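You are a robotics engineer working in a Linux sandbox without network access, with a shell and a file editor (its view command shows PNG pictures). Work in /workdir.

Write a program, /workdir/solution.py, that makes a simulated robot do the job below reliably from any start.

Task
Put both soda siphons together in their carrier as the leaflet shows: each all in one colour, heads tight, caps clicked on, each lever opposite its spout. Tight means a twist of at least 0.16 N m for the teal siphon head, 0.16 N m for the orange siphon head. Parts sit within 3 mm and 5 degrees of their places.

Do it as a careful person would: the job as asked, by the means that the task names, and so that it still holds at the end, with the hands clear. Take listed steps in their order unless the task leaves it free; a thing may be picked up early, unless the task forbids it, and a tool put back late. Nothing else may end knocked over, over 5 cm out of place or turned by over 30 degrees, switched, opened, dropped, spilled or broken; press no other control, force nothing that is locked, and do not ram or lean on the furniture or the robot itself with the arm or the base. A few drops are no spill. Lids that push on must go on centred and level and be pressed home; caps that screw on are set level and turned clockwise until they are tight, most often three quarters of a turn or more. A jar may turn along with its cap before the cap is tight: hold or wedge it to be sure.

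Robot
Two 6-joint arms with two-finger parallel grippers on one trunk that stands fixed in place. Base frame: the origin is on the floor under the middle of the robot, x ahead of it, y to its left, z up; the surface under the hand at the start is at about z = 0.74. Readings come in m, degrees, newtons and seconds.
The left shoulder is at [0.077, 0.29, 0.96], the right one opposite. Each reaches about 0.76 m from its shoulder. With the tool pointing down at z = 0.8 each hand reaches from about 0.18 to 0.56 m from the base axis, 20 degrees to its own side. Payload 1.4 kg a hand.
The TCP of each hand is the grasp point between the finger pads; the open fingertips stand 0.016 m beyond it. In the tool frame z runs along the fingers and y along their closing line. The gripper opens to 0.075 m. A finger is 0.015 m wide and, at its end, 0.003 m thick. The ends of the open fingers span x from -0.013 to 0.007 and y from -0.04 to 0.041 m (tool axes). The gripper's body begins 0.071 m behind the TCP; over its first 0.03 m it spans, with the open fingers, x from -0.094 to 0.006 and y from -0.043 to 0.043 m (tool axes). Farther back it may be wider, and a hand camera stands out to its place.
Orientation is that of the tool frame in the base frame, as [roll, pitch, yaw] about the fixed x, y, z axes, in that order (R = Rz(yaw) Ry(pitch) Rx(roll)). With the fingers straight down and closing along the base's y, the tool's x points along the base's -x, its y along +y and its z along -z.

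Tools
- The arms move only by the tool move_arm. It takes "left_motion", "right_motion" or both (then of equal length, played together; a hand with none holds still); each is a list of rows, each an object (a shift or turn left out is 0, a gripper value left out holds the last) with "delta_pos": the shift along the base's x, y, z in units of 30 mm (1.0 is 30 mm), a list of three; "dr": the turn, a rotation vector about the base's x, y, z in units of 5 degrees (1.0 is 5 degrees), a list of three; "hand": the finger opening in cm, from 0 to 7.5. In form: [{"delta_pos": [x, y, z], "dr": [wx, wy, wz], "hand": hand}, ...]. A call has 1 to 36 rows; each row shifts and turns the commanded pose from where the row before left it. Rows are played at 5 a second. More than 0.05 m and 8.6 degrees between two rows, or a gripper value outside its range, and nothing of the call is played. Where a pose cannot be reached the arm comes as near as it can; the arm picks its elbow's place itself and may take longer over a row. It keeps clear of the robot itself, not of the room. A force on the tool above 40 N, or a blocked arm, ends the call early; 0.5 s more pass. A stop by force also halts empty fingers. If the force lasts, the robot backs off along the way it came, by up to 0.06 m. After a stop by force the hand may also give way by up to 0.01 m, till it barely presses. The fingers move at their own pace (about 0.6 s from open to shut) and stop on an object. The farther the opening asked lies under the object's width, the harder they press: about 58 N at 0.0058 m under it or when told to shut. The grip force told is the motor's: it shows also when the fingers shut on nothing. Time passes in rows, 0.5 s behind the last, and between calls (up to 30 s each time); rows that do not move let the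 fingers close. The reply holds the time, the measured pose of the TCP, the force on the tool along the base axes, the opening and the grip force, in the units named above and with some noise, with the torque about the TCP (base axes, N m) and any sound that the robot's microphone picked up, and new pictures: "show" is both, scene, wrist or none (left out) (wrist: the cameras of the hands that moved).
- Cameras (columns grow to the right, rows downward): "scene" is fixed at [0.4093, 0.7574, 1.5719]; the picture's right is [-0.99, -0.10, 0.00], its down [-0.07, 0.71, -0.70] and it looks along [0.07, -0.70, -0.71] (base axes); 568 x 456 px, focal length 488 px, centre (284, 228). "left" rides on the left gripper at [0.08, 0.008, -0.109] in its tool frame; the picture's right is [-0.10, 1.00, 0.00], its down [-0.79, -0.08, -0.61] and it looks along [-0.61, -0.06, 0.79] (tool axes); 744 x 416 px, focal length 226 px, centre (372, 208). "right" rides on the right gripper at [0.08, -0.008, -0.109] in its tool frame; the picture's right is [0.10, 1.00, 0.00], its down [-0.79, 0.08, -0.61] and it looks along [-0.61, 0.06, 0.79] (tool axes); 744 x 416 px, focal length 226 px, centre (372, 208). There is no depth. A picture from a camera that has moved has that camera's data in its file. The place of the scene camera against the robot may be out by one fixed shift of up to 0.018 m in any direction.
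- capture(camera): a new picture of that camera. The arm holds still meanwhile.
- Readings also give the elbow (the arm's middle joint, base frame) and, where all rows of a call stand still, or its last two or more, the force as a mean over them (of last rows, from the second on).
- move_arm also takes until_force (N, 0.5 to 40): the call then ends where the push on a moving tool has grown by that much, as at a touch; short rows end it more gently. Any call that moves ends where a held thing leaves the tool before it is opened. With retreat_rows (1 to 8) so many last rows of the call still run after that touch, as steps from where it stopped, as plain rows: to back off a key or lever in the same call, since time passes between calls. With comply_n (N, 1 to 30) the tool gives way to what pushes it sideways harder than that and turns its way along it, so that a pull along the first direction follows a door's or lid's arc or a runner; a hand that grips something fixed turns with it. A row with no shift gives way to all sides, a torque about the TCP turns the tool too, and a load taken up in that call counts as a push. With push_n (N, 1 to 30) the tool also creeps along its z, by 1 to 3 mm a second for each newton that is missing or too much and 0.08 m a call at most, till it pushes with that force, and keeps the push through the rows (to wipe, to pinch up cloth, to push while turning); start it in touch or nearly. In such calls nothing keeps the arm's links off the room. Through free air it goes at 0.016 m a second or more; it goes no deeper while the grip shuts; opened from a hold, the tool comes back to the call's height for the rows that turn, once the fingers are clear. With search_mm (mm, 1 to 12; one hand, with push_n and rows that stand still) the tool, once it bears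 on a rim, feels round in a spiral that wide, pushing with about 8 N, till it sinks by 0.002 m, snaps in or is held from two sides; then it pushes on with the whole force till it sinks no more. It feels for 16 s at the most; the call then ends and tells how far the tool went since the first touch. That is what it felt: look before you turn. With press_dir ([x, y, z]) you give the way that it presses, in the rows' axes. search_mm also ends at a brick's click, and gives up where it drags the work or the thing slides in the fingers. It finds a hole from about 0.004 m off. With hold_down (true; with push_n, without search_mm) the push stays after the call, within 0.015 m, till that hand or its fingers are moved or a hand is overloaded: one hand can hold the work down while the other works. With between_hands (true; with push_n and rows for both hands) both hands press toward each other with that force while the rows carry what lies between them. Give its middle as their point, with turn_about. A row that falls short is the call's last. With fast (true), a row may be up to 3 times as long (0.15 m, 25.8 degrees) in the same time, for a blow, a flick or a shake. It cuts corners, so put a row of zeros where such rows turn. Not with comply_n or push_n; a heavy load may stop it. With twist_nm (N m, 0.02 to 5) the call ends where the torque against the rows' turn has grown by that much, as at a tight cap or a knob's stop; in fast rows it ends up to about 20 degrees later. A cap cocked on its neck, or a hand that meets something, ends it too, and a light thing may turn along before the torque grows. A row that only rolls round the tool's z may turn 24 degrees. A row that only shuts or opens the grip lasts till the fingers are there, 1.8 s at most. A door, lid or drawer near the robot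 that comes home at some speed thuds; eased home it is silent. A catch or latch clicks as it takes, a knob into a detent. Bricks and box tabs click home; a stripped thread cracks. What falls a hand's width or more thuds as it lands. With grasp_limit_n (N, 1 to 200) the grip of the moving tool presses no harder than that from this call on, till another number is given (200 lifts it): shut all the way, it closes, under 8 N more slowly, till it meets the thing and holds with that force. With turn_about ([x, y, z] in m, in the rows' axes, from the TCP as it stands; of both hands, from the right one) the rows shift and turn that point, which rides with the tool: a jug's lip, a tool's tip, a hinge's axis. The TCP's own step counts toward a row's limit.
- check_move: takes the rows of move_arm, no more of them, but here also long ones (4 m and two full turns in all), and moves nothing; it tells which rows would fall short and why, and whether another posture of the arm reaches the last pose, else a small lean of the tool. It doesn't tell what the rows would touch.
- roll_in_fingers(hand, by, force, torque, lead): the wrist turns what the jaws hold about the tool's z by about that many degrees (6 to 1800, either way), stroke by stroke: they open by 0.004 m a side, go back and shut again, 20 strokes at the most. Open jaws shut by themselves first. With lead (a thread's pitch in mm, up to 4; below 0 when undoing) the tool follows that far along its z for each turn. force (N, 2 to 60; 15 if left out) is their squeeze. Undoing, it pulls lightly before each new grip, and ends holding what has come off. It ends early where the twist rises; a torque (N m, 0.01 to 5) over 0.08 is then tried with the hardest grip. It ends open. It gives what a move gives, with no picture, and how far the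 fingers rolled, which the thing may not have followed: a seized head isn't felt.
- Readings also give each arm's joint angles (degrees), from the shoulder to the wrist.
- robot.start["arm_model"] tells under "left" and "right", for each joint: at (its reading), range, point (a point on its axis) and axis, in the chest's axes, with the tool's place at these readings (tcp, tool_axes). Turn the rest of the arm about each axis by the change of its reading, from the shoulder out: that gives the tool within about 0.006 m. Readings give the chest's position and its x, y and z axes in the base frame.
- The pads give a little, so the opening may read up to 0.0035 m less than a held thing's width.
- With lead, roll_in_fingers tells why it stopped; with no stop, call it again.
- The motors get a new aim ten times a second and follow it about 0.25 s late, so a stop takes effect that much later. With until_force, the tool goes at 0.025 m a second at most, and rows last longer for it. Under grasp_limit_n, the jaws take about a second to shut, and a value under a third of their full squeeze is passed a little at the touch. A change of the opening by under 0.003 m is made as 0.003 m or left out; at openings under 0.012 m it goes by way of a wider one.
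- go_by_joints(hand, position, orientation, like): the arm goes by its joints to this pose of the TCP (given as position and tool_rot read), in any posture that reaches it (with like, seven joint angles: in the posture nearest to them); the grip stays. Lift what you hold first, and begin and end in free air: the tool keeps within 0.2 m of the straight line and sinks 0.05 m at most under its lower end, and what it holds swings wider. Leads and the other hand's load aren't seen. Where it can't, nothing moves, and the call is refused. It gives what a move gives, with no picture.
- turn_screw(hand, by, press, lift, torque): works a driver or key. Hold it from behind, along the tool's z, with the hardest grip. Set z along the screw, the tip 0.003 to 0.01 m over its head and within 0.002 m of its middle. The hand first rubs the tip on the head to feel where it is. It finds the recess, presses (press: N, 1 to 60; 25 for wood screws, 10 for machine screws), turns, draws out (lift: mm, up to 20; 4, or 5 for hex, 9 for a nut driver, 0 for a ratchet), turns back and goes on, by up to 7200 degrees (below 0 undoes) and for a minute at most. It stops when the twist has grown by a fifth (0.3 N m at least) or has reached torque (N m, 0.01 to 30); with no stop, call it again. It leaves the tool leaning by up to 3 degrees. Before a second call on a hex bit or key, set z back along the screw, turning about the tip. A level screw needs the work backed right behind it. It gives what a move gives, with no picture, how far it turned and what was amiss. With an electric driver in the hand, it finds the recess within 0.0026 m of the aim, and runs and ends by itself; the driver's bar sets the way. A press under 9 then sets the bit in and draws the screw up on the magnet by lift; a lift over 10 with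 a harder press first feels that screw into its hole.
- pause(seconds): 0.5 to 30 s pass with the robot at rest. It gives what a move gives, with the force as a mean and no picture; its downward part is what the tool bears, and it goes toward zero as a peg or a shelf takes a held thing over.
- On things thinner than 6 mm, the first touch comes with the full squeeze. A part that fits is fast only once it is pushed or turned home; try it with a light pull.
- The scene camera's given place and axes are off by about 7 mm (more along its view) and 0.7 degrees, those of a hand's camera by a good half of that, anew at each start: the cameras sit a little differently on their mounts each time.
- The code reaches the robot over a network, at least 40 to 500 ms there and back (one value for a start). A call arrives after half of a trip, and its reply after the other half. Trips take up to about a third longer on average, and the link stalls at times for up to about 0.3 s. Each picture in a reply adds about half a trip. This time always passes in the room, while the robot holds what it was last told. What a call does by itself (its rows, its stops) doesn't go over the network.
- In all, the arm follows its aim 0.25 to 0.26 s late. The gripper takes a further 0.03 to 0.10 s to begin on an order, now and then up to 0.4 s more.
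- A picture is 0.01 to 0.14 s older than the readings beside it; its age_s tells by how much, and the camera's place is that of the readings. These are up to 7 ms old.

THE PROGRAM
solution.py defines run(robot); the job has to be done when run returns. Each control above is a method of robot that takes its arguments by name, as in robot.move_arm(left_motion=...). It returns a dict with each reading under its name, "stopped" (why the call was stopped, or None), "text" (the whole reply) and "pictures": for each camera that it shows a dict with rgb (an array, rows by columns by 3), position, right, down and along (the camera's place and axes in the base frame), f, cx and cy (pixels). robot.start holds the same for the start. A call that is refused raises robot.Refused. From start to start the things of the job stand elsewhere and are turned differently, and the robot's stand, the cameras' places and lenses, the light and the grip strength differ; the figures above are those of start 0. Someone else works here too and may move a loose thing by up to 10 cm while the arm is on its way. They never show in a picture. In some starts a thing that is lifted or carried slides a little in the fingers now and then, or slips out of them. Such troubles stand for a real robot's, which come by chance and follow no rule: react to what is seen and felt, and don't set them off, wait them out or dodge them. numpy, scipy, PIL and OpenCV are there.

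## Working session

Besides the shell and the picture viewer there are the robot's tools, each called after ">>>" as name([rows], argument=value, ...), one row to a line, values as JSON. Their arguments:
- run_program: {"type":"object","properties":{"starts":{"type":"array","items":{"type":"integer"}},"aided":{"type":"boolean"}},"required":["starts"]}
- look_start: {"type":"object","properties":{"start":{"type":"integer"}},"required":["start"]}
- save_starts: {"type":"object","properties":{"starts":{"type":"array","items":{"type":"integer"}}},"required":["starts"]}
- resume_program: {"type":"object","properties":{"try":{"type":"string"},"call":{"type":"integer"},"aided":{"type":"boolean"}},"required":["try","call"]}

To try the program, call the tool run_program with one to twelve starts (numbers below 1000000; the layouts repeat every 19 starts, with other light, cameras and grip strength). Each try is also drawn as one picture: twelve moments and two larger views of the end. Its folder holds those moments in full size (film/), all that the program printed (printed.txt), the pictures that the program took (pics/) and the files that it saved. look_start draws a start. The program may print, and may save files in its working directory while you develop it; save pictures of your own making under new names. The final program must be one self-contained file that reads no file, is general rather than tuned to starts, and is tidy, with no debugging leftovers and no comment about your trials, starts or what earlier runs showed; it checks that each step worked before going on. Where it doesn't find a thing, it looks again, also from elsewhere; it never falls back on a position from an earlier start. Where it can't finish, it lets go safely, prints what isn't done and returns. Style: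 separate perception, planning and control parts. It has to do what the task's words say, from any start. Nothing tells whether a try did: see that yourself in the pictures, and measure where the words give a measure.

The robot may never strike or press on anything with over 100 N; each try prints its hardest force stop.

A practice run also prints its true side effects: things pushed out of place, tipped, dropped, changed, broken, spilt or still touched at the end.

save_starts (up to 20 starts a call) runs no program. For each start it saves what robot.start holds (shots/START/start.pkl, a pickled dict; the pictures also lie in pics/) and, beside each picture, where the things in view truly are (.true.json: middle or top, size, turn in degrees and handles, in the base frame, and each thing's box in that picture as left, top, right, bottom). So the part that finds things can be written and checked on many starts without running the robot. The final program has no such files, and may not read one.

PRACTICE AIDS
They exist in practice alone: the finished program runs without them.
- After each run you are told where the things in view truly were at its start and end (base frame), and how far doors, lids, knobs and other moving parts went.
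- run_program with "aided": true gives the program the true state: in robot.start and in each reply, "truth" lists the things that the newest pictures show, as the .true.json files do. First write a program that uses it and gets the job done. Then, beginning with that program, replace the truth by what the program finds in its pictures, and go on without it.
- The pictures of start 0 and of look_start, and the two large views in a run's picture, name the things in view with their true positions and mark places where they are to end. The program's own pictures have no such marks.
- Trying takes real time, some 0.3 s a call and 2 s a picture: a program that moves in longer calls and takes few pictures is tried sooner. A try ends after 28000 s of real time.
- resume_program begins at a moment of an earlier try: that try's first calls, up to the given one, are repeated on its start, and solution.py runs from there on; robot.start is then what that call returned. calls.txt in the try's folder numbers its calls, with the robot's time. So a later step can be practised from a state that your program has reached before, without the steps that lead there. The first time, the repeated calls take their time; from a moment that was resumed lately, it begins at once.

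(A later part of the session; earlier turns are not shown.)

```bash
cd /workdir && cat src/view.py src/world.py
```

```text
# ======================================================================================
# Perception: pictures
# ======================================================================================

GREYS = ('white', 'steel', 'paper')


def band(x, low, high, soft):
    return np.clip(np.minimum(x - low, high - x) / soft + 0.5, 0, 1)


def sample(image, pixels):
    pixels = pixels.astype(np.float32)
    return cv2.remap(image, pixels[..., 0], pixels[..., 1], cv2.INTER_LINEAR, borderMode=cv2.BORDER_REPLICATE)


class View:
    """One picture, its colours sorted into materials, and the pose T of the camera that took it."""

    def __init__(self, picture, balance=None):
        self.f, self.centre = picture['f'], np.array([picture['cx'], picture['cy']]) - 0.5
        axes = np.column_stack([picture[name] for name in ('right', 'down', 'along')])
        self.T = pose(picture['position'], Rotation.from_matrix(axes).as_matrix())
        raw = np.asarray(picture['rgb'], np.float32)
        self.size = np.array(raw.shape[1::-1])
        smooth = cv2.GaussianBlur(raw, (0, 0), 0.7)
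        self.balance = self.grey_of(smooth) if balance is None else balance
        self.rgb = raw / self.balance
        hue, self.sat, self.val = cv2.split(cv2.cvtColor(smooth / self.balance, cv2.COLOR_RGB2HSV))
        self.hue = (hue + 60) % 360 - 60
        self.masks = {}

    @staticmethod
    def grey_of(rgb):
        top, low = rgb.max(2), rgb.min(2)
        greys = np.vstack([rgb[(top - low < 0.3 * top) & (top > 100) & (top < 245)], np.ones(3)])
        return np.median(greys / greys.mean(1, keepdims=True), 0).astype(np.float32)

    def mask(self, colour):
        """How much each pixel looks like that material, from 0 to 1."""
        if colour not in self.masks:
            hue, sat, val = self.hue, self.sat, self.val
            if colour in GREYS:
                mask = band(sat, -1, 0.25, 0.1) * band(val, 0 if colour == 'steel' else 70, 999, 30)
            elif colour == 'black':
                mask = band(val, -99, 100, 30) * band(sat * val, -99, 16, 8)
            else:
                hues, sats = {'teal': ((160, 198, 8), (0.3, 9, 0.15)), 'red': ((-10, 12, 4), (0.33, 9, 0.15)),
                              'orange': ((12, 28, 4), (0.55, 9, 0.12)), 'brown': ((15, 28, 4), (0.28, 0.6, 0.1)),
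                              'wood': ((27, 62, 4), (0.2, 0.68, 0.1)), 'brass': ((29, 55, 4), (0.35, 9, 0.15))}[colour]
                if colour not in ('teal', 'red'):
                    hue = hue - np.clip(val - 140, 0, 130) * 0.07  # warm colours turn yellow where they are bright
                mask = band(hue, *hues) * band(sat, *sats) * band(sat * val, 12, 999, 8)
            self.masks[colour] = mask.astype(np.float32)
        return self.masks[colour]

    def project(self, points):
        """Pixels and depths of points."""
        P = (points - self.T[:3, 3]) @ self.T[:3, :3]
        return self.centre + self.f * P[..., :2] / np.maximum(P[..., 2:], 1e-3), P[..., 2]

    def shows(self, pixels, depths, margin=3):
        return (depths > 0.02) & (pixels > margin).all(-1) & (pixels < self.size - 1 - margin).all(-1)

    def at_height(self, pixel, z):
        """The point at height z that lies behind a pixel."""
        ray = self.T[:3, :3] @ np.append((pixel - self.centre) / self.f, 1)
        return self.T[:3, 3] + ray * (z - self.T[2, 3]) / min(ray[2], -1e-3)

    def paint(self, image, solids, T, corner=(0, 0), scale=1, value=255):
        """Draws the silhouettes of solids into an image that starts at the pixel `corner`."""
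        for piece in (piece for solid in solids for piece in solid.pieces):
            pixels, depths = self.project(carry(T, piece))
            if (depths > 0.02).sum() > 2:
                pixels = ((pixels[depths > 0.02] + 0.5 - corner) * scale - 0.5).clip(-9999, 9999)
                cv2.fillConvexPoly(image, cv2.convexHull((pixels * 16).astype(np.int32)), value, cv2.LINE_8, 4)


class Outline:
    """Points on those edges of a shape that face a view, with their normals in the picture."""

    def __init__(self, view, shape, T, count=200):
        a, b, n1, n2 = shape.edges
        sight = unit(carry(inverse(T), view.T[:3, 3]) - (a + b) / 2)
        facing1, facing2 = (n1 * sight).sum(1), (n2 * sight).sum(1)
        rim = (facing1 > 0) != (facing2 > 0)
        edges = np.nonzero(rim | (np.minimum(facing1, facing2) > 0.15) & ((n1 * n2).sum(1) < 0.5))[0]
        (first, z1), (last, z2) = view.project(carry(T, a[edges])), view.project(carry(T, b[edges]))
        lengths = norm(last - first, axis=1) * (view.shows(first, z1, -9) & view.shows(last, z2, -9))
        ends = np.cumsum(lengths)
        self.spacing = max(1.5, lengths.sum() / count)
        stations = np.arange(self.spacing / 2, lengths.sum(), self.spacing)
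        k = np.searchsorted(ends, stations)
        t, edges = ((stations - ends[k]) / lengths[k] + 1)[:, None], edges[k]
        self.local = a[edges] * (1 - t) + b[edges] * t
        self.lifted = carry(T, self.local + 0.8 * MM * unit(n1[edges] + n2[edges]))
        self.pixels, depths = view.project(carry(T, self.local))
        self.normals = unit((last - first)[k][:, ::-1] * [1, -1])
        self.normals *= np.where(((view.project(self.lifted)[0] - self.pixels) * self.normals).sum(1) < 0, -1, 1)[:, None]
        self.rim, self.colours = rim[edges], shape.colours[edges]
        self.keep(view.shows(self.pixels, depths))

    def __len__(self):
        return len(self.local)

    def keep(self, chosen):
        for name in ('local', 'lifted', 'pixels', 'normals', 'rim', 'colours'):
            setattr(self, name, getattr(self, name)[chosen])

    def slopes(self, view, T):
        """How far the points have moved along their normals, and how they move on with a twist of the shape."""
        points = carry(T, self.local)
        pixels, depths = view.project(points)
        gain = np.column_stack([self.normals * view.f, ((view.centre - pixels) * self.normals).sum(1)])
        gain = gain / np.maximum(depths, 0.02)[:, None] @ view.T[:3, :3].T
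        return ((pixels - self.pixels) * self.normals).sum(1), np.hstack([gain, np.cross(points, gain)])

    def across(self, offsets):
        return self.pixels[:, None] + self.normals[:, None] * offsets[:, None]

    def material(self, view, offsets):
        """How much the picture looks like the shape's own material at offsets along the normals."""
        found = np.zeros((len(self), len(offsets)), np.float32)
        for colour in set(self.colours):
            found[self.colours == colour] = sample(view.mask(colour), self.across(offsets)[self.colours == colour])
        return found

    def contrast(self, view, offsets):
        """How sharply the colour changes across the outline, at offsets half a pixel apart."""
        tangents = self.normals[:, None, ::-1] * [1, -1]
        strips = sum(sample(view.rgb, self.across(offsets) + tangents * t) for t in (-1, 0, 1)) / 3
        change = 2 * ndimage.gaussian_filter1d(strips, 1.3, axis=1, order=1, mode='nearest')
        grey = change.mean(2, keepdims=True)
        return np.sqrt(((change - grey) ** 2).sum(2) + 0.5 * grey[..., 0] ** 2)

    def seek_colour(self, view, reach):
        """Offsets to where the material ends, within each point's reach in pixels, and how clear they are."""
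        offsets = np.arange(-int(reach.max()) - 5, int(reach.max()) + 6.0)
        drop = ndimage.correlate1d(self.material(view, offsets), np.array([1, 1, 1, 0, -1, -1, -1]) / 3, mode='nearest')
        best = (drop * nearness(offsets, reach)).argmax(1)
        clear = drop[np.arange(len(self)), best] * self.rim * ~np.isin(self.colours, GREYS)
        return offsets[best], np.where(clear > 0.4, clear, 0)

    def seek_edge(self, view, reach):
        """Offsets, to a fraction of a pixel, to the sharpest change of colour within reach, and how clear they are."""
        offsets = np.arange(-int(reach.max()) - 4, int(reach.max()) + 4.1, 0.5)
        size, material = self.contrast(view, offsets), self.material(view, offsets)
        within, without = np.maximum(np.roll(material, 3, 1), np.roll(material, 5, 1)), np.roll(material, -4, 1)
        peak = (size >= np.roll(size, 1, 1)) & (size > np.roll(size, -1, 1))
        worth = np.sqrt(size) * peak * (0.15 + within) * (1 - 0.4 * without) * nearness(offsets, reach)
        i, best = np.arange(len(self)), worth.argmax(1).clip(1, len(offsets) - 2)
        left, middle, right = size[i, best - 1], size[i, best], size[i, best + 1]
        found = offsets[best] + 0.25 * (right - left) / np.maximum(2 * middle - left - right, 1e-6)
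        clear = np.clip((middle - 2.5) / 8, 0, 1) * (worth[i, best] > 0) * (within[i, best] > 0.3)
        return np.where(clear > 0, found, 0), clear


def nearness(offsets, reach):
    t = offsets / reach[:, None]
    return np.exp(-0.85 * t * t) * (abs(t) <= 1)


def drop_hidden(view, outlines, bodies):
    """Takes those points out of the outlines that one of the (shape, pose, margin) bodies hides."""
    points = np.vstack([np.zeros((0, 3))] + [outline.lifted for outline in outlines])
    seen = np.ones(len(points), bool)
    for shape, T, margin in bodies:
        back = inverse(T)
        seen[seen] = ~shape.hides(carry(back, points[seen]), carry(back, view.T[:3, 3]), margin)
    for outline, own in zip(outlines, np.split(seen, np.cumsum([len(outline) for outline in outlines]))):
        outline.keep(own)
# ======================================================================================
# Perception: the joint estimate
# ======================================================================================

class Belief:
    """Small corrections x to all frames and to the arms' readings, with their joint covariance P."""

    def __init__(self):
        self.x, self.P = np.zeros(0), np.zeros((0, 0))

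    def add(self, spreads, means=0.0):
        slot = slice(len(self.x), len(self.x) + len(spreads))
        self.x, self.P = np.append(self.x, np.zeros(len(spreads)) + means), np.pad(self.P, (0, len(spreads)))
        self.P[slot, slot] = np.diag(np.square(spreads))
        return slot

    def weigh(self, prior, J, info, pull):
        """One Gauss-Newton step from `prior` with evidence on J x. Returns the covariance that would follow."""
        PJ = self.P @ J.T
        gain = np.linalg.solve((np.eye(len(J)) + info @ J @ PJ).T, PJ.T).T
        self.x = prior + gain @ (pull + info @ J @ (self.x - prior))
        P = self.P - gain @ info @ PJ.T
        return (P + P.T) / 2

    def observe(self, J, miss, spread):
        info = np.diag(1 / np.square(spread))
        self.P = self.weigh(self.x, J, info, info @ miss)

    def rewrite(self, slot, rows):
        """The corrections in a slot become the given mix of all the old ones."""
        self.P[slot] = rows @ self.P
        self.P[:, slot] = self.P @ rows.T


def six(shifts, turns):
    return np.r_[np.broadcast_to(shifts, 3), np.broadcast_to(turns, 3)]


class Frame:
    """A pose that is known only roughly, and rides on a parent frame or on the base."""

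    def __init__(self, belief, local=np.eye(4), spread=np.zeros(6), parent=None):
        self.belief, self.local, self.parent = belief, local, parent
        self.slot = belief.add(spread)

    @property
    def T(self):
        own = self.local @ displacement(self.belief.x[self.slot])
        return own if self.parent is None else self.parent.T @ own

    def jacobian(self):
        """The frame's twist in the base frame for each unit of the belief's corrections."""
        J = np.zeros((6, len(self.belief.x))) if self.parent is None else self.parent.jacobian()
        J[:, self.slot] += adjoint(self.T)
        return J

    def against(self, other, point):
        """The same for a point of this frame, less that of another frame."""
        return adjoint(pose(-point)) @ (self.jacobian() - (0 if other is None else other.jacobian()))

    def doubt(self, other, point):
        """The spread of the frame's pose against another frame, along the base's axes."""
        J = self.against(other, point)
        return np.sqrt(abs(((J @ self.belief.P) * J).sum(1)))

    def put(self, T, parent=None):
        """Gives the frame a new mean pose and parent; what is known of its error stays."""
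        self.parent, self.local = parent, T if parent is None else inverse(parent.T) @ T
        self.belief.x[self.slot] = 0

    def take_over(self, frame, parent=None):
        """Takes a frame's present pose and error, and from now on rides on `parent`."""
        J = frame.against(parent, np.zeros(3))
        self.put(frame.T, parent)
        self.belief.rewrite(self.slot, adjoint(inverse(self.T)) @ J)

    def rides_on(self, other):
        return self.parent is not None and (self.parent is other or self.parent.rides_on(other))


class Thing(Frame):
    """A part or fixture. Its play is how it can shift and turn unseen, along the base's axes."""
    SLIDES, LOOSE, FIXED = six((MM, MM, 0), (0, 0, 1.5 * DEG)), six(MM, 2 * DEG), six(0.1 * MM, 0.2 * DEG)

    def __init__(self, belief, kind, colour):
        super().__init__(belief)
        self.kind, self.colour, self.shape = kind, colour, part_shape(kind, colour)
        self.name = f'{colour} {kind}'
        self.found, self.missed, self.upset, self.play = False, False, False, self.SLIDES

    @property
    def middle(self):
        return carry(self.T, self.shape.middle)

    def attach(self, parent, play):
        """From now on the thing rides on another frame, or on the base."""
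        self.take_over(self, parent)
        self.play = play

    def reset(self, T, spread, play, parent=None, camera=None):
        """Starts afresh with the thing at T. If a camera saw it there on the table, it shares that camera's error."""
        self.put(T, parent)
        J = np.zeros((6, len(self.belief.x)))
        if camera is not None:
            ray, seen = T[:3, 3] - camera.T[:3, 3], camera.against(None, T[:3, 3])
            J[:3], J[5] = seen[:3] - np.outer(ray / min(ray[2], -0.3 * norm(ray)), seen[2]), seen[5]
            J[2] = 0
        self.belief.rewrite(self.slot, adjoint(pose(R=T[:3, :3].T)) @ J)
        self.loosen(spread)
        self.found, self.missed, self.play = True, False, play

    def loosen(self, spread, pivot=None):
        """Adds to the error, along the axes of the pose `pivot` and about its origin."""
        A = adjoint(inverse(self.T) @ (pose(self.middle) if pivot is None else pivot))
        A[5] *= self.kind not in ROUND
        self.belief.P[self.slot, self.slot] += (A * np.square(spread)) @ A.T

    def expect(self, T, spread, frame=None):
        """Takes as evidence that the thing lies at T, a pose that rides on `frame`."""
        self.belief.observe(self.against(frame, T[:3, 3]), mismatch(self.T, T), spread)


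class Hand(Frame):
    """Where a tool truly is: the readings, with offsets, give and backlash in the joints, and some wobble."""
    WOBBLE, BACKLASH = six(0.5 * MM, 0.1 * DEG), 0.15 * DEG
    # For each joint: a fixed offset, give under the arm's weight, slack taken up by weight, and by the last move.
    TYPICAL = np.array([[0, 0, 0, 0, 0, 0], [0, .05, .1, .2, .3, 0], [0, 0, 0, 0, .08, .16], [-.14, -.06, -.02, -.02, -.06, -.06]]) * DEG
    SPREADS = np.array([[1, 1, 1.5, 2.5, 2.5, 2.5], [0, .03, .08, .2, .3, 0], [0, 0, 0, .1, .05, .05], [.05] * 6]) * DEG
    JOINT_SIGNS = {'left': (-1, 1, 1, 1, 1, 1), 'right': (1, 1, 1, 1, -1, -1)}

    def __init__(self, belief, side, reply):
        self.side, self.name = side, f'{side} hand'
        self.foot = Frame(belief, pose(FEET[side]), six(8 * MM, DEG))
        self.errors = belief.add(self.SPREADS.ravel(), self.TYPICAL.ravel())
        self.belief, self.parent, self.slot = belief, self.foot, belief.add(self.WOBBLE)
        self.gap, self.last_way = reply[f'{side}_finger_gap'], np.zeros(6)
        self.take(self.joints_in(reply))
        read = pose(FEET[side]) @ forward(self.reading)
        self.camera = Frame(belief, inverse(read) @ View(reply['pictures'][side]).T, six((3 * MM, 3 * MM, 5 * MM), 0.4 * DEG), self)
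        self.fingers = [Finger(self, sign) for sign in FINGERS]
        belief.observe(self.against(None, read[:3, 3])[:3], np.zeros(3), np.full(3, 8 * MM))

    def joints_in(self, reply):
        """The joint readings, refined by the reading of the tool's pose."""
        q = (np.delete(reply[f'{self.side}_joint angles'], 2) - (0, 0, 0, 0, 90, 0)) * self.JOINT_SIGNS[self.side] * DEG
        R = Rotation.from_euler('xyz', reply[f'{self.side}_tool_rot'], degrees=True).as_matrix()
        T, frames = pose(np.subtract(reply[f'{self.side}_position'], FEET[self.side]), R), joint_frames(q)
        weights = six(DEG / MM, 1)
        J = joint_twists(frames, T[:3, 3]) * weights[:, None]
        return q + np.linalg.solve(J.T @ J + np.eye(6), J.T @ (weights * mismatch(frames[6], T)))

    def causes_at(self, q):
        torques = weight_torques(q)
        return np.array([np.ones(6), torques, np.tanh(torques / 0.05), self.last_way])

    def take(self, reading):
        self.reading, self.causes = reading, self.causes_at(reading)

    def offsets(self, causes):
        return (causes * self.belief.x[self.errors].reshape(4, 6)).sum(0)

    def follow(self, reply, path=None):
        """Takes in new readings, after a move along `path` or after holding still."""
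        self.gap, reading = reply[f'{self.side}_finger_gap'], self.joints_in(reply)
        travel = abs(reading - self.reading).max()
        if path is None and travel < 0.15 * DEG:
            return
        q = self.reading
        for later in [] if path is None else path:
            later = np.where(abs(later - reading) > DEG, later, q)
            self.last_way, q = np.clip(self.last_way + (later - q) / self.BACKLASH, -1, 1), later
        self.last_way = np.clip(self.last_way + (reading - q) / self.BACKLASH, -1, 1)
        self.take(reading)
        self.forget_wobble(0.96 * math.exp(-travel / (8 * DEG)))

    def forget_wobble(self, kept, size=1.0):
        self.belief.x[self.slot] *= kept
        self.belief.rewrite(self.slot, kept * np.eye(len(self.belief.x))[self.slot])
        self.belief.P[self.slot, self.slot] += (1 - kept ** 2) * np.diag((size * self.WOBBLE) ** 2)

    @property
    def joints(self):
        return self.reading + self.offsets(self.causes)

    @property
    def local(self):
        return forward(self.joints)

    def frames(self, readings):
        """The true frames of the joints and the tool at other readings."""
        return self.foot.T @ joint_frames(readings + self.offsets(self.causes))

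    def readings_for(self, tools):
        """The readings at which the tool truly is at these poses, or NaN."""
        return joints_for(inverse(self.foot.T) @ tools @ displacement(-self.belief.x[self.slot])) - self.offsets(self.causes)

    def jacobian(self):
        J = super().jacobian()
        J[:, self.errors] += np.tile(joint_twists(self.frames(self.reading), np.zeros(3)), 4) * self.causes.ravel()
        return J

    def bodies(self, reading=None):
        """The arm's own (shape, pose, margin), as it may hide things or be in the way."""
        frames = self.frames(self.reading if reading is None else reading)
        T = frames[6] @ displacement(self.belief.x[self.slot])
        return ([(shape, T @ shift(y=sign * self.gap / 2), 1.5 * MM) for sign, shape in FINGERS.items()]
                + [(PALM, T, 3 * MM), (CAMERA_BODY, T, 3 * MM)] + [(shape, frames[joint], 8 * MM) for joint, shape in LINKS])


class Finger:
    """An empty finger, whose outline tells how the camera sits on the hand."""

    def __init__(self, hand, sign):
        self.hand, self.sign, self.shape, self.jacobian = hand, sign, FINGERS[sign], hand.jacobian

    @property
    def T(self):
        return self.hand.T @ shift(y=self.sign * self.hand.gap / 2)


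class Sighting:
    """What one view tells of one thing."""
    POINT_NOISE, EDGE_BIAS, SHAPE_ERROR = 0.3, 0.2, six(0.12 * MM, 0.15 * DEG)

    def __init__(self, view, thing):
        self.view, self.thing = view, thing
        self.outline = outline = Outline(view, thing.shape, thing.T)
        if isinstance(thing, Finger) and len(outline):
            backdrop = sample(view.val, outline.across(np.array([10.0])))[:, 0]
            outline.keep(outline.rim & (outline.local[:, 2] > -0.044) & (backdrop > 110))

    def seek(self, P, narrowing):
        """Looks for the outline as far off as it may be. Returns the widest reach, in pixels."""
        outline, T = self.outline, self.thing.T
        outline.pixels = self.view.project(carry(T, outline.local))[0]
        self.J = self.thing.jacobian() - self.view.camera.jacobian()
        slopes = outline.slopes(self.view, T)[1]
        spreads = np.sqrt(abs(((slopes @ (self.J @ P @ self.J.T)) * slopes).sum(1)))
        self.reach = np.clip(np.minimum(3 * spreads + 1, 18) * narrowing, 1.8, None)
        self.offsets, self.clear = outline.seek_edge(self.view, self.reach)
        wide = (self.reach > 5) & ~np.isin(outline.colours, GREYS)
        if wide.any():
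            offsets, clear = outline.seek_colour(self.view, self.reach)
            self.offsets[wide], self.clear[wide] = offsets[wide], clear[wide]
        return self.reach.max()

    def evidence(self, sharpness):
        """Information on the thing's twist against the camera, and the pull on it, less what may be bias."""
        T = self.thing.T
        moved, slopes = self.outline.slopes(self.view, T)
        self.misses = self.offsets - moved
        weights = self.clear / (1 + (self.misses * sharpness / self.reach) ** 2) ** 2
        weights *= min(1, self.outline.spacing / 4) / (self.POINT_NOISE * np.maximum(1, self.reach / 3)) ** 2
        A = np.column_stack([slopes, self.outline.rim])
        bias = np.diag([0] * 6 + [self.EDGE_BIAS])
        bias[:6, :6] = adjoint(pose(carry(T, self.outline.local.mean(0)))) * self.SHAPE_ERROR
        info, pull = A.T @ (A * weights[:, None]), A.T @ (weights * self.misses)
        lessen = np.linalg.inv(np.eye(7) + info @ bias @ bias.T)
        return (lessen @ info)[:6, :6], (lessen @ pull)[:6]

    def judge(self):
        """How long the visible rim is, and how much of it has the right colour inside and an edge on it."""
        outline = self.outline
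        main = outline.rim & (outline.colours != 'steel')
        self.length = main.sum() * outline.spacing
        inside = outline.material(self.view, np.array([-3.0, -2, -1])).max(1) > 0.4
        self.coloured = inside[main].mean() if main.any() else 0
        depths = self.view.project(carry(self.thing.T, outline.local))[1]
        self.edged = ((self.clear > 0.1) & (abs(self.misses) < 0.6 + 0.3 * MM * self.view.f / depths))[main].mean() if main.any() else 0
        self.telling = self.length > 45
        self.agrees = self.edged > (0.3 if GREYS[0] in outline.colours else 0.5)


class World:
    """All that is believed about the things and the hands, and the latest views of them."""
    MEMORY = 12

    def __init__(self, reply):
        self.belief = belief = Belief()
        self.hands = {side: Hand(belief, side, reply) for side in FEET}
        self.cameras = {side: hand.camera for side, hand in self.hands.items()}
        self.cameras['scene'] = Frame(belief, View(reply['pictures']['scene']).T, six(14 * MM, 0.6 * DEG))
        self.balances = {name: View(reply['pictures'][name]).balance for name in self.cameras}
        self.views, self.spare_frames = [], [Frame(belief) for _ in range(self.MEMORY)]
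        self.leaflet, self.carrier, self.stand = (Thing(belief, *pair) for pair in
                                                  (('leaflet', 'paper'), ('carrier', 'wood'), ('stand', 'brown')))
        self.bottles, self.heads, self.caps = ([Thing(belief, kind, colour) for colour in ('teal', 'orange')]
                                               for kind in ('bottle', 'head', 'cap'))
        self.seals, self.pins, self.tubes = ([Thing(belief, *pair) for _ in range(2)] for pair in
                                             (('seal', 'red'), ('pin', 'brass'), ('tube', 'white')))
        self.things = [self.leaflet, self.carrier, *self.bottles, self.stand, *self.tubes, *self.heads, *self.caps,
                       *self.seals, *self.pins]

    def known(self):
        return [thing for thing in self.things if thing.found]

    def other(self, hand):
        return next(other for other in self.hands.values() if other is not hand)

    def load_of(self, hand):
        return next((thing for thing in self.known() if thing.parent is hand), None)

    def view_of(self, name, picture):
        view = View(picture, self.balances[name])
        view.name, view.camera, view.T, view.robot_cover = name, self.cameras[name], self.cameras[name].T, None
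        return view

    def robot_bodies(self, view):
        if view.robot_cover is not None:
            return view.robot_bodies
        return [body for side, hand in self.hands.items() for body in hand.bodies()
                if side != view.name or body[0] in (PALM, *FINGERS.values())]

    def remember(self, view):
        """Notes with a view where the camera and the robot were, so that it can be searched later."""
        frame = self.spare_frames.pop() if self.spare_frames else self.views.pop(0).camera
        frame.take_over(view.camera)
        view.camera, view.T, view.robot_bodies = frame, frame.T, self.robot_bodies(view)
        view.robot_cover = np.zeros(view.size[::-1], np.uint8)
        for shape, T, _ in view.robot_bodies:
            view.paint(view.robot_cover, shape.solids, T)
        self.views.append(view)

    def sightings(self, view, things):
        sightings = [Sighting(view, thing) for thing in things]
        bodies = [(thing.shape, thing.T, MM) for thing in self.known()] + self.robot_bodies(view)
        if any(isinstance(thing, Finger) for thing in things):
            bodies = [(shape, T, 0) for shape, T, _ in bodies]
        drop_hidden(view, [sighting.outline for sighting in sightings], bodies)
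        return [sighting for sighting in sightings if len(sighting.outline) > 5]

    def fit(self, view, things, prior=None):
        """Moves the belief till the outlines of the things lie on the picture's edges."""
        belief = self.belief
        prior = belief.x.copy() if prior is None else prior
        narrowing, reach, sightings = 1.0, math.inf, []
        while reach > 1.8:
            view.T = view.camera.T
            if reach > 4:
                sightings = self.sightings(view, things)
            if not sightings:
                return {}
            reach = max(sighting.seek(belief.P, narrowing) for sighting in sightings)
            narrowing *= 0.55
            J = np.vstack([sighting.J for sighting in sightings])
            for sharpness in (1.5, 2.5, 3):
                infos, pulls = zip(*(sighting.evidence(sharpness) for sighting in sightings))
                P = belief.weigh(prior, J, block_diag(*infos), np.concatenate(pulls))
                view.T = view.camera.T
        belief.P = P
        for sighting in sightings:
            sighting.judge()
        return {sighting.thing: sighting for sighting in sightings}

    def aim(self, view, things):
        """Fits a camera whose direction is still rough: first tries turns of it for the best overlap of colours."""
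        prior = self.belief.x.copy()
        steps = np.arange(-10, 10.1, 1.25) * DEG
        turns = np.array(list(itertools.product(steps, steps, steps[::4] * 0.8)))
        scores = np.zeros(len(turns))
        view.T = view.camera.T
        for thing in things:
            points = carry(thing.T, thing.shape.skin[::len(thing.shape.skin) // 60])
            seen = carry(pose(R=Rotation.from_rotvec(-turns).as_matrix()) @ inverse(view.T), points)
            pixels = view.centre + view.f * seen[..., :2] / np.maximum(seen[..., 2:], 1e-3)
            blurred = cv2.GaussianBlur(view.mask(thing.colour), (0, 0), 2) * (thing.colour not in GREYS)
            scores += (sample(blurred, pixels) * view.shows(pixels, seen[..., 2])).sum(1)
        best = turns[np.argmax(scores - 0.03 * (norm(turns, axis=1) / DEG) ** 2)]
        info = np.eye(3) / (0.3 * DEG) ** 2
        self.belief.weigh(prior, view.camera.jacobian()[3:], info, info @ view.T[:3, :3] @ best)
        return self.fit(view, things, prior)

    def track(self, view):
        """Fits a view. A thing that isn't where it was is sought nearby, and else left out and marked as missed."""
        belief = self.belief
        things = [thing for thing in self.known() if thing is not self.leaflet]
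        rough = view.camera.doubt(self.carrier, view.T[:3, 3])[3:].max() > DEG
        x, P, moved, absent = belief.x.copy(), belief.P.copy(), [], []
        while True:
            belief.x, belief.P = x.copy(), P.copy()
            for thing in moved:
                thing.loosen(5 * thing.play)
            sightings = (self.aim if rough else self.fit)(view, [thing for thing in things if thing not in absent])
            amiss = [thing for thing, sighting in sightings.items() if not sighting.agrees]
            if not amiss:
                break
            absent += [thing for thing in amiss if thing in moved or not sightings[thing].telling]
            for thing in amiss:
                thing.missed |= thing in moved and sightings[thing].telling
            moved = [thing for thing in moved + amiss if thing not in absent]
        for thing, sighting in sightings.items():
            thing.missed &= not sighting.telling
        return sightings
```

```bash
cd /workdir && cat src/find.py src/plan.py
```

```text
# ======================================================================================
# Perception: finding things
# ======================================================================================

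TABLE_X, TABLE_Y = (0.19, 0.95), (-0.76, 0.68)


class Finder:
    """Looks for things on the table in some views, wherever nothing else is known to be."""

    def __init__(self, world, views):
        self.world, self.views = world, views
        for view in views:
            view.T = view.camera.T

    def uncovered(self, view, thing):
        """1 where the picture shows neither the robot nor another known thing."""
        cover = view.robot_cover.copy()
        for other in self.world.known():
            if other not in (thing, self.world.leaflet) and not other.rides_on(thing):
                view.paint(cover, other.shape.solids, other.T)
        return (cv2.dilate(cover, np.ones((3, 3), np.uint8)) == 0).astype(np.float32)

    @staticmethod
    def match(view, free, thing, T, slack):
        """Slides the silhouette up to `slack` pixels over its colour: the best score, the share in view, the slide."""
        pixels, depths = view.project(carry(T, thing.shape.skin[::7]))
        if not view.shows(pixels, depths).any() or depths.min() < 0.03:
            return 0.0, 0.0, np.zeros(2)
        extent = np.ptp(pixels, axis=0)
        scale = min(3.0, 44 / extent.max())
        corner, size = pixels.min(0) - 6 / scale, (extent * scale).astype(int) + 13
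        inside = np.zeros(size[::-1], np.uint8)
        view.paint(inside, [s for s in thing.shape.solids if s.colour == thing.colour], T, corner, scale, 1)
        ring = cv2.dilate(inside, np.ones((7, 7), np.uint8)) - inside
        pad = int(slack * scale) + 1
        warp = np.column_stack([np.eye(2) * scale, (0.5 - corner) * scale - 0.5 + pad])
        mask, free = (cv2.warpAffine(image, warp, tuple(size + 2 * pad)) for image in (view.mask(thing.colour), free))
        seen = cv2.matchTemplate(free, inside.astype(np.float32), cv2.TM_CCORR)
        scores = cv2.matchTemplate(mask * free, (2.0 * inside - 0.8 * ring).astype(np.float32), cv2.TM_CCORR) - seen
        best, area = np.unravel_index(scores.argmax(), scores.shape), max(1, inside.sum())
        weight = min(1.0, math.sqrt(area) / scale / 20)
        return weight * scores[best] / area, weight * seen[best] / area, (np.array(best[::-1]) - pad) / scale

    def possible(self, view, point):
        leaflet = self.world.leaflet
        back = inverse(leaflet.T)
        return (TABLE_X[0] < point[0] < TABLE_X[1] and TABLE_Y[0] < point[1] < TABLE_Y[1]
                and not (leaflet.found and leaflet.shape.hides(carry(back, [point]), carry(back, view.T[:3, 3]))[0]))

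    def guesses(self, view, free, thing, near):
        """For each patch of the thing's colour and each way to rest, the poses that fit the patch best."""
        patches = cv2.morphologyEx((view.mask(thing.colour) * free > 0.5).astype(np.uint8), cv2.MORPH_CLOSE, np.ones((3, 3), np.uint8))
        _, _, stats, middles = cv2.connectedComponentsWithStats(patches)
        for (_, _, width, height, area), pixel in zip(stats[1:], middles[1:]):
            for lean, spins in RESTS[thing.kind][:None if thing.upset else 1]:
                rest = resting(thing.shape, lean, spins[0] if spins else 0)
                spot = view.at_height(pixel, carry(rest, thing.shape.middle)[2])
                span = np.ptp(thing.shape.solids[0].skin, axis=0).mean() * view.f / view.project(spot)[1]
                if area < max(8, 0.1 * span ** 2) or not self.possible(view, spot) or near and norm(spot[:2] - near[0][:2]) > near[1]:
                    continue
                trials = []
                for yaw in range(0, 360, 15) if spins else range(0, 180, 6) if thing.kind in ('carrier', 'stand') else [0]:
                    T = shift(*spot[:2]) @ turn('z', yaw * DEG) @ rest
                    score, _, slide = self.match(view, free, thing, T, max(width, height, span) / 2)
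                    trials.append((score, pose(view.at_height(pixel + slide, spot[2]) - spot) @ T))
                trials.sort(key=lambda trial: -trial[0])
                yield from (T for score, T in trials[:4] if score > 0.03)

    def agreement(self, frees, thing, T):
        """How well all the views bear out a pose, from -1 to 1."""
        results = [self.match(view, free, thing, T, 1.5 + 2 * MM * view.f / norm(T[:3, 3] - view.T[:3, 3]))
                   for view, free in zip(self.views, frees)]
        return sum(result[0] for result in results) / (0.3 + sum(result[1] for result in results))

    def best_pose(self, thing, near=None):
        """The best supported pose on the table and its agreement; `near` is a point and a radius."""
        frees = [self.uncovered(view, thing) for view in self.views]
        guesses = [T for view, free in zip(self.views, frees) for T in self.guesses(view, free, thing, near)]
        return max(((T, self.agreement(frees, thing, T)) for T in guesses), key=lambda pair: pair[1], default=(None, -1))

    def best_spin(self, thing, T, spins):
        """Which of these turns about its own axis puts the spout or lever on edges in the pictures."""
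        metal = Shape([solid for solid in thing.shape.solids if solid.colour == 'steel'])
        scores = np.zeros(len(spins))
        for view in self.views:
            outlines = [Outline(view, metal, T @ turn('z', spin), 50) for spin in spins]
            others = [(other.shape, other.T, 0) for other in self.world.known() if other is not thing]
            drop_hidden(view, outlines, [(Shape(thing.shape.solids[:1]), T, 0), *others, *view.robot_bodies])
            for k, outline in enumerate(outlines):
                outline.keep(outline.rim)
                if len(outline):
                    sharp = outline.contrast(view, np.arange(-4, 4.1, 0.5))[:, 5:-5].max(1)
                    grey = outline.material(view, np.array([-2.0]))[:, 0]
                    scores[k] += outline.spacing * (np.minimum(sharp / 12, 1) * (0.3 + 0.7 * grey) - 0.5).sum()
        return T @ turn('z', spins[scores.argmax()])

    def with_spin(self, thing, T):
        """Completes a pose that was found by colour alone."""
        if thing.kind not in ('head', 'cap'):
            return T
        if abs(T[2, 2]) > 0.5:
            return self.best_spin(thing, T, np.arange(0, 360, 8) * DEG)
        spins = np.array(dict(RESTS[thing.kind])[90]) * DEG
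        return self.best_spin(thing, T @ turn('z', math.pi - heading(T[2, :2] * [1, -1])), spins)

    def leaflet_pose(self):
        """The pose at which the leaflet's rim has light paper inside and something darker outside."""
        width, height, lean = LEAFLET
        t = np.linspace(0.03, 0.97, 10)[:, None]
        corners = np.array([(0, -width / 2, 0), (0, -width / 2, height), (0, width / 2, height), (0, width / 2, 0)]) * MM
        sides = list(zip(corners, np.roll(corners, -1, 0)))
        rim = np.vstack([a + t * (b - a) for a, b in sides])
        outward = np.repeat([unit(np.cross(b - a, (-1, 0, 0))) for a, b in sides], len(t), 0)
        best, spans = np.array([0.75, 0, 0]), np.array([0.2, 0.5, 40 * DEG])
        for step in (0.02, 0.008, 0.003):
            trials = best + np.array(list(itertools.product(*(np.arange(-s, s + 1e-6, d) for s, d in zip(spans, np.array([1, 1, 4]) * step)))))
            poses = shift(trials[:, 0], trials[:, 1], TABLE) @ turn('z', trials[:, 2]) @ turn('y', lean * DEG)
            scores = np.zeros(len(trials))
            for view in self.views:
                light = cv2.GaussianBlur(view.val * (view.sat < 0.3), (0, 0), 1.5)
                (inner, depths), (outer, _) = (view.project(carry(poses, rim + sign * step * outward)) for sign in (-0.7, 0.7))
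                clear = view.shows(inner, depths) & view.shows(outer, depths) & (sample(view.robot_cover, outer) == 0)
                inner, outer = sample(light, inner), sample(light, outer)
                scores += (clear * (inner > 110) * (np.clip((inner - outer) / 35, -1, 1) - 0.3)).sum(1) - 0.3 * (clear * (inner <= 110)).sum(1)
            best, spans = trials[scores.argmax()], np.array([2, 2, 8]) * step
        return shift(best[0], best[1], TABLE) @ turn('z', best[2])
# ======================================================================================
# Planning: free space
# ======================================================================================

PARKED = np.array([0, -20, 105, 55, 0, 0]) * DEG
PARKED_YAW = {'left': 25 * DEG, 'right': -25 * DEG}


def balls(points, radius):
    return np.column_stack([points, np.full(len(points), radius)])


# The arm as balls (middle, radius); parts far from the fingertips are given some room to spare.
LINK_BALLS = [(joint, balls(np.linspace(a, b, 2 + int(norm(np.subtract(b, a)) / 35)) * MM, (radius + 8) * MM))
              for joint, a, b, radius in RODS]
BODY_BALLS = balls(thin_out(np.vstack([PALM.skin, CAMERA_BODY.skin]), 0.018), 9 * MM)
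FINGER_SKIN = FINGERS[1].skin
FINGER_BALLS = np.vstack([balls(thin_out(FINGER_SKIN[FINGER_SKIN[:, 2] > -0.015], 0.004), 0),
                          balls(thin_out(FINGER_SKIN[FINGER_SKIN[:, 2] <= -0.015], 0.012), 3 * MM)])


def hand_balls(gap):
    finger = FINGER_BALLS + (0, gap / 2, 0, 0)
    return np.vstack([BODY_BALLS, finger, finger * (1, -1, 1, 1)])


def room_distance(points):
    """The distance to the table, the wall and the robot's own stand."""
    x, y, z = np.moveaxis(points, -1, 0)
    stand = np.max([x - 0.17, abs(y) - 0.45, z - 0.885], 0)
    return np.min([z - TABLE, y - TABLE_Y[0] + 0.02, stand, np.hypot(x + 0.07, y) - 0.06], 0)


def obstacles_for(world, hand, but=()):
    """The things that a hand doesn't carry, as (shape, pose, margin)."""
    return [(thing.shape, thing.T, 0.01 if thing is world.leaflet else 0) for thing in world.known()
            if thing not in but and not thing.rides_on(hand)]


def clearance(hand, readings, gap, obstacles, load=None):
    """How far the arm and its load keep from everything at each of these readings, up to 4 cm."""
    on_tool = hand_balls(gap)
    if load is not None:
        on_tool = np.vstack([on_tool, balls(carry(inverse(hand.T) @ load.T, thin_out(load.shape.skin, 0.008)), 0)])
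    frames, groups = hand.frames(readings), [*LINK_BALLS, (6, on_tool)]
    points = np.concatenate([carry(frames[:, joint], own[:, :3]) for joint, own in groups], 1)
    radii = np.broadcast_to(np.concatenate([own[:, 3] for _, own in groups]), points.shape[:2])
    gaps = np.minimum(room_distance(points) - radii, 0.04)
    for shape, T, margin in obstacles:
        offsets = points - carry(T, shape.middle)
        near = np.einsum('...i,...i', offsets, offsets) < (shape.radius + margin + radii + gaps) ** 2
        if near.any():
            gaps[near] = np.minimum(gaps[near], shape.distance(carry(inverse(T), points[near])) - radii[near] - margin)
    return gaps.min(1)


def strain(readings):
    """How awkward postures are; infinite out of reach."""
    room = np.nan_to_num(np.minimum(readings - JOINT_LOW, JOINT_HIGH - readings), nan=0.0)
    cost = (np.maximum(1 - room / (25 * DEG), 0) ** 2).sum(-1) * 2 + (readings[..., 4] / (80 * DEG)) ** 2
    return np.where(room.min(-1) > 3 * DEG, cost, np.inf)


def span(a, b):
    """About how far the hand travels between two postures."""
    return norm((b - a) * (0.55, 0.55, 0.45, 0.27, 0.22, 0.12), axis=-1)


def find_route(world, hand, goal, gap):
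    """Postures that lead from the present one to the goal by free straight lines, or None."""
    obstacles, load = obstacles_for(world, hand) + world.other(hand).bodies(), world.load_of(hand)
    ends = np.array([hand.reading, goal])
    at_ends = clearance(hand, ends, gap, obstacles, load)

    def free(a, b):
        path = np.linspace(a, b, 2 + int(span(a, b) / 0.012))
        need = np.minimum((at_ends[:, None] - 2 * MM + 0.2 * span(ends[:, None], path)).min(0), 0.025)
        return (clearance(hand, path, gap, obstacles, load) >= need).all()

    tools = hand.frames(ends)[:, 6]
    inward = unit((hand.foot.T[:3, 3] - tools[:, :3, 3]) * (1, 1, 0))
    nodes = np.vstack([ends, *(hand.readings_for(pose(back * inward + up * UP) @ tools)
                               for up in (0.04, 0.1, 0.18) for back in (0, 0.08, 0.18)),
                       *(ends - (0, lift * DEG, 0, 0, 0, 0) for lift in (12, 30))])
    for extra in (0, 60):
        wild = np.random.default_rng(0).normal((ends.mean(0) + PARKED) / 2, 25 * DEG, (extra, 6))
        nodes = np.vstack([nodes, wild])
        nodes = np.vstack([ends, nodes[2:][np.isfinite(strain(nodes[2:]))]])
        lengths, checked = span(nodes[:, None], nodes) + 0.05, set()
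        while True:
            distances, before = dijkstra(lengths, indices=1, return_predecessors=True)
            if np.isinf(distances[0]):
                break
            chain = [0]
            while chain[-1] != 1:
                chain.append(before[chain[-1]])
            blocked = next((pair for pair in zip(chain, chain[1:])
                            if pair not in checked and (checked.add(pair) or not free(*nodes[list(pair)]))), None)
            if blocked is None:
                return nodes[chain[1:]]
            lengths[blocked] = lengths[blocked[::-1]] = np.inf
    return None


def find_viewpoint(world, hand, points, across=None, also_clear=(), through=(), nearest=0.19, jitter=0.0):
    """A posture from which the hand's camera has the points in plain sight, best square to the direction `across`."""
    target, mount = points.mean(0), inverse(hand.T) @ hand.camera.T
    bearing, drop, distance, aside = np.array(list(itertools.product(
        np.arange(-120, 121, 12) * DEG, np.array([15, 27, 40, 55, 70]) * DEG, nearest * np.array([1, 1.25, 1.6, 2.1]),
        np.array([-30, 0, 30]) * DEG))).T
    sights = np.column_stack([np.cos(bearing) * np.cos(drop), np.sin(bearing) * np.cos(drop), -np.sin(drop)])
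    tools = tool_pose(target - distance[:, None] * sights, bearing + aside, 75 * DEG - drop) @ pose(-mount[:3, 3])
    readings = hand.readings_for(tools)
    costs = strain(readings) / 2 + 2 * distance / nearest + span(hand.reading, readings) + abs(aside) / 2 + drop
    costs += np.random.default_rng(len(world.views) + int(1e6 * abs(target[0]))).normal(0, jitter, len(costs))
    if across is not None:
        costs += 6 * (sights @ across) ** 2
    bodies, opaque = (obstacles_for(world, hand, but) + world.other(hand).bodies() for but in ((), through))
    for k in np.argsort(costs)[:min(300, np.isfinite(costs).sum())]:
        eye = (tools[k] @ mount)[:3, 3]
        hidden = np.any([shape.hides(carry(inverse(T), points), carry(inverse(T), eye), margin) for shape, T, margin in opaque], 0)
        if hidden.mean() < 0.3 and clearance(hand, readings[[k]], hand.gap, bodies + list(also_clear))[0] > 0.02:
            return readings[k]
    return None


# ======================================================================================
# Planning: grasps, and places to take hold anew
# ======================================================================================

# Bands to grip, the better one first: the heights that the fingers keep between, the width, and
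# the z on the pads at which the part's axis passes (all in mm).
BANDS = {'bottle': [(118, 137, 31.6, 3)], 'seal': [(6, 15, 27, 10)], 'tube': [(128, 142, 18, 9), (95, 126, 8, 12)],
         'head': [(40, 50, 33, 9), (6, 29, 41.4, 6)], 'pin': [(21, 32, 15.6, 10)], 'cap': [(4, 22, 33.6, 6)]}
SPINS, LEANS = np.arange(0, 360, 15) * DEG, np.arange(-180, 180, 7.5) * DEG
OPENING = 0.016


@functools.cache
def grasps_of(kind):
    """The ways to hold a kind of part: the tool's poses in the part's frame, the widths and what each costs."""
    shape, grasps = part_shape(kind, ''), []
    tip = np.array([(FINGER_NEAR, 0, 16), (-4.4, 0, 16), (-9.7, 0, 12), (-16, 0, 3)]) * MM
    for (rank, band), lean in itertools.product(enumerate(BANDS[kind]), LEANS):
        low, high, width, depth = np.multiply(band, MM)
        G = tool_pose((0, 0, 0), 0, lean) @ shift(MM, 0, -depth)
        heights = carry(G, tip)[:, 2]
        G = shift(z=low - heights.min() if abs(lean) < 91 * DEG else high - heights.max()) @ G
        axis = np.outer(np.arange(low, high, MM / 2), UP)
        touch = (FINGERS[1].distance(carry(inverse(G), axis) + (0, MM, 0)) < 0).sum() * MM / 2
        spun = turn('z', SPINS[:1 if kind in ROUND else None]) @ G
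        hand = np.vstack([hand_balls(width + 0.004), hand_balls(width + OPENING)[len(BODY_BALLS):]])
        gaps = (shape.distance(carry(spun, hand[:, :3])) - hand[:, 3]).min(1)
        metal = np.min([solid.distance(carry(spun, hand[:, :3])).min(1) for solid in shape.solids[1:]] + [np.ones(len(spun))], 0)
        if touch > 3.5 * MM:
            costs = 0.5 * rank + 3 * MM / touch + np.maximum(1 - metal / 0.008, 0) ** 2
            grasps += [(T, width, cost) for T, gap, cost in zip(spun, gaps, costs) if gap > 1.2 * MM]
    return [np.array(column) for column in zip(*grasps)]


def free_spots(world, part):
    """Places on the table, within easy reach, with room for a part and a hand around it."""
    spots = np.array(list(itertools.product(np.arange(0.3, 0.53, 0.025), np.arange(-0.5, 0.51, 0.025), [TABLE + 0.01])))
    room = np.min([thing.shape.distance(carry(inverse(thing.T), spots)) for thing in world.known() if thing is not part], 0)
    chosen = []
    for k in np.argsort(-np.minimum(room, 0.12) + 0.01 * abs(spots[:, 1])):
        if room[k] > part.shape.radius / 2 + 0.035 and all(norm(spots[k] - other) > 0.07 for other in chosen):
            chosen.append(spots[k])
    return chosen


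class Leg:
    """One hand at one place of a part: the part's pose, the tool's pose on it, and the width there."""

    def __init__(self, hand, place, grasp, width, rise, at_goal):
        self.hand, self.place, self.grasp, self.width, self.rise, self.at_goal = hand, place, grasp, width, rise, at_goal

    @property
    def tool(self):
        return self.place @ self.grasp


class Transfer:
    """The ways to bring a part from where it is (station 0) to its goal (station 1), perhaps by stations on the table."""
    REGRASP = 4.0

    def __init__(self, world, part, goals, rises, by_table):
        self.world, self.part, self.hands = world, part, list(world.hands.values())
        self.grasps, self.widths, grasp_costs = grasps_of(part.kind)
        self.held = None
        if part.parent in self.hands:
            self.grasps = np.concatenate([self.grasps, [inverse(part.T) @ part.parent.T]])
            self.widths, grasp_costs = np.append(self.widths, part.parent.gap), np.append(grasp_costs, 0)
            self.held = 2 * (len(self.grasps) - 1) + self.hands.index(part.parent)
        alike = turn('z', SPINS[:None if part.kind in ROUND else 1])
        stations = [(part.T @ alike)[:None if self.held is None else 0], goals] + (self.table_stations(alike) if by_table else [])
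        self.places, self.stations = np.concatenate(stations), np.repeat(range(len(stations)), [len(own) for own in stations])
        self.rises = np.append(rises, np.full(len(stations) - 2, 0.045))[self.stations]

        ups = self.places[:, 2, :3]
        slant, pitch = ups @ self.grasps[:, :3, 1].T, ups @ self.grasps[:, :3, 2].T
        camera_low = self.places[:, 2, 3:] + ups @ carry(self.grasps, (0.1, 0, -0.097)).T
        place, grasp = np.nonzero((abs(slant) < np.where(abs(ups[:, 2:]) < 0.5, 0.75, 0.2)) & (pitch < 0.1) & (camera_low > TABLE + 0.005))
        costs = grasp_costs[grasp] / 2 + 5 * slant[place, grasp] ** 2 + 0.4 * (1 + pitch[place, grasp])
        costs = np.column_stack([costs + self.strains(hand, place, grasp) for hand in self.hands])
        edge, side = np.nonzero(np.isfinite(costs))
        self.place, self.hold, self.cost = place[edge], 2 * grasp[edge] + side, costs[edge, side]
        self.station, self.checked = self.stations[self.place], np.zeros(len(edge), bool)

    def table_stations(self, alike):
        part, rests = self.part, []
        for lean, spins in RESTS[part.kind]:
            if lean == 0 or lean < 180 and (part.kind in ('head', 'tube') or part.T[2, 2] < 0.5 and part.upset):
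                yaws = SPINS[:1] if lean == 0 and part.kind in ROUND else SPINS[::2]
                rests += [turn('z', yaw) @ resting(part.shape, lean, spin) for spin in spins or [0] for yaw in yaws]
        return [shift(*spot[:2]) @ rest @ alike for spot in free_spots(self.world, part) for rest in rests]

    def strains(self, hand, place, grasp):
        tools = self.places[place] @ self.grasps[grasp]
        costs = strain(hand.readings_for(tools))
        near = np.isfinite(costs)
        costs[near] += strain(hand.readings_for(shift(z=self.rises[place[near]]) @ tools[near]))
        return costs / 2

    def leg(self, edge):
        place, (grasp, side) = self.place[edge], divmod(self.hold[edge], 2)
        return Leg(self.hands[side], self.places[place], self.grasps[grasp], self.widths[grasp], self.rises[place], self.station[edge] == 1)

    def check(self, edge):
        """Adds to an edge's cost for how near the hand comes to things on its way down and up."""
        leg = self.leg(edge)
        readings = leg.hand.readings_for(shift(z=np.linspace(0.004, leg.rise, 4)) @ leg.tool)
        obstacles = obstacles_for(self.world, leg.hand, [self.part])
        room = min(clearance(leg.hand, readings, leg.width + OPENING, obstacles + [(self.part.shape, leg.place, -0.003)]))
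        self.cost[edge] += 3 * max(1 - room / 0.008, 0) ** 2 if room > 0.002 else np.inf
        self.checked[edge] = True

    def best_leg(self):
        """What to do next on the cheapest way: where to take the part, or where to put it if it is held."""
        while True:
            left = np.full(self.stations.max() + 2, np.inf)
            left[1] = 0
            for _ in range(4):
                putting, onward = self.cost + left[self.station], np.full(2 * len(self.grasps), np.inf)
                np.minimum.at(onward, self.hold, putting)
                taking = np.where(self.hold == self.held, np.inf, self.cost + onward[self.hold] + self.REGRASP)
                np.minimum.at(left, self.station, taking)
            chain, options = [], np.nonzero(self.station == 0 if self.held is None else self.hold == self.held)[0]
            holding = self.held is not None
            while not (chain and self.station[chain[-1]] == 1):
                totals = (self.cost + left[self.station] if holding else taking)[options]
                if not np.isfinite(totals).any() or len(chain) > 10:
                    return None
                chain.append(options[totals.argmin()])
                if not self.checked[chain[-1]]:
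                    ranked = options[np.argsort(totals)[:np.isfinite(totals).sum()]]
                    for edge in ranked[~self.checked[ranked]][:6]:
                        self.check(edge)
                    break
                options = np.nonzero(self.station == self.station[chain[-1]] if holding else self.hold == self.hold[chain[-1]])[0]
                holding = not holding
            else:
                self.chain, self.total = chain, sum(self.cost[chain])
                return self.leg(chain[0])


def next_leg(world, part, goals, rises):
    """The next leg of a part's way; straight to the goal unless that is too awkward."""
    direct = Transfer(world, part, goals, rises, False)
    leg = direct.best_leg()
    if leg is not None and direct.total < Transfer.REGRASP + 2:
        return leg
    return Transfer(world, part, goals, rises, True).best_leg()
```

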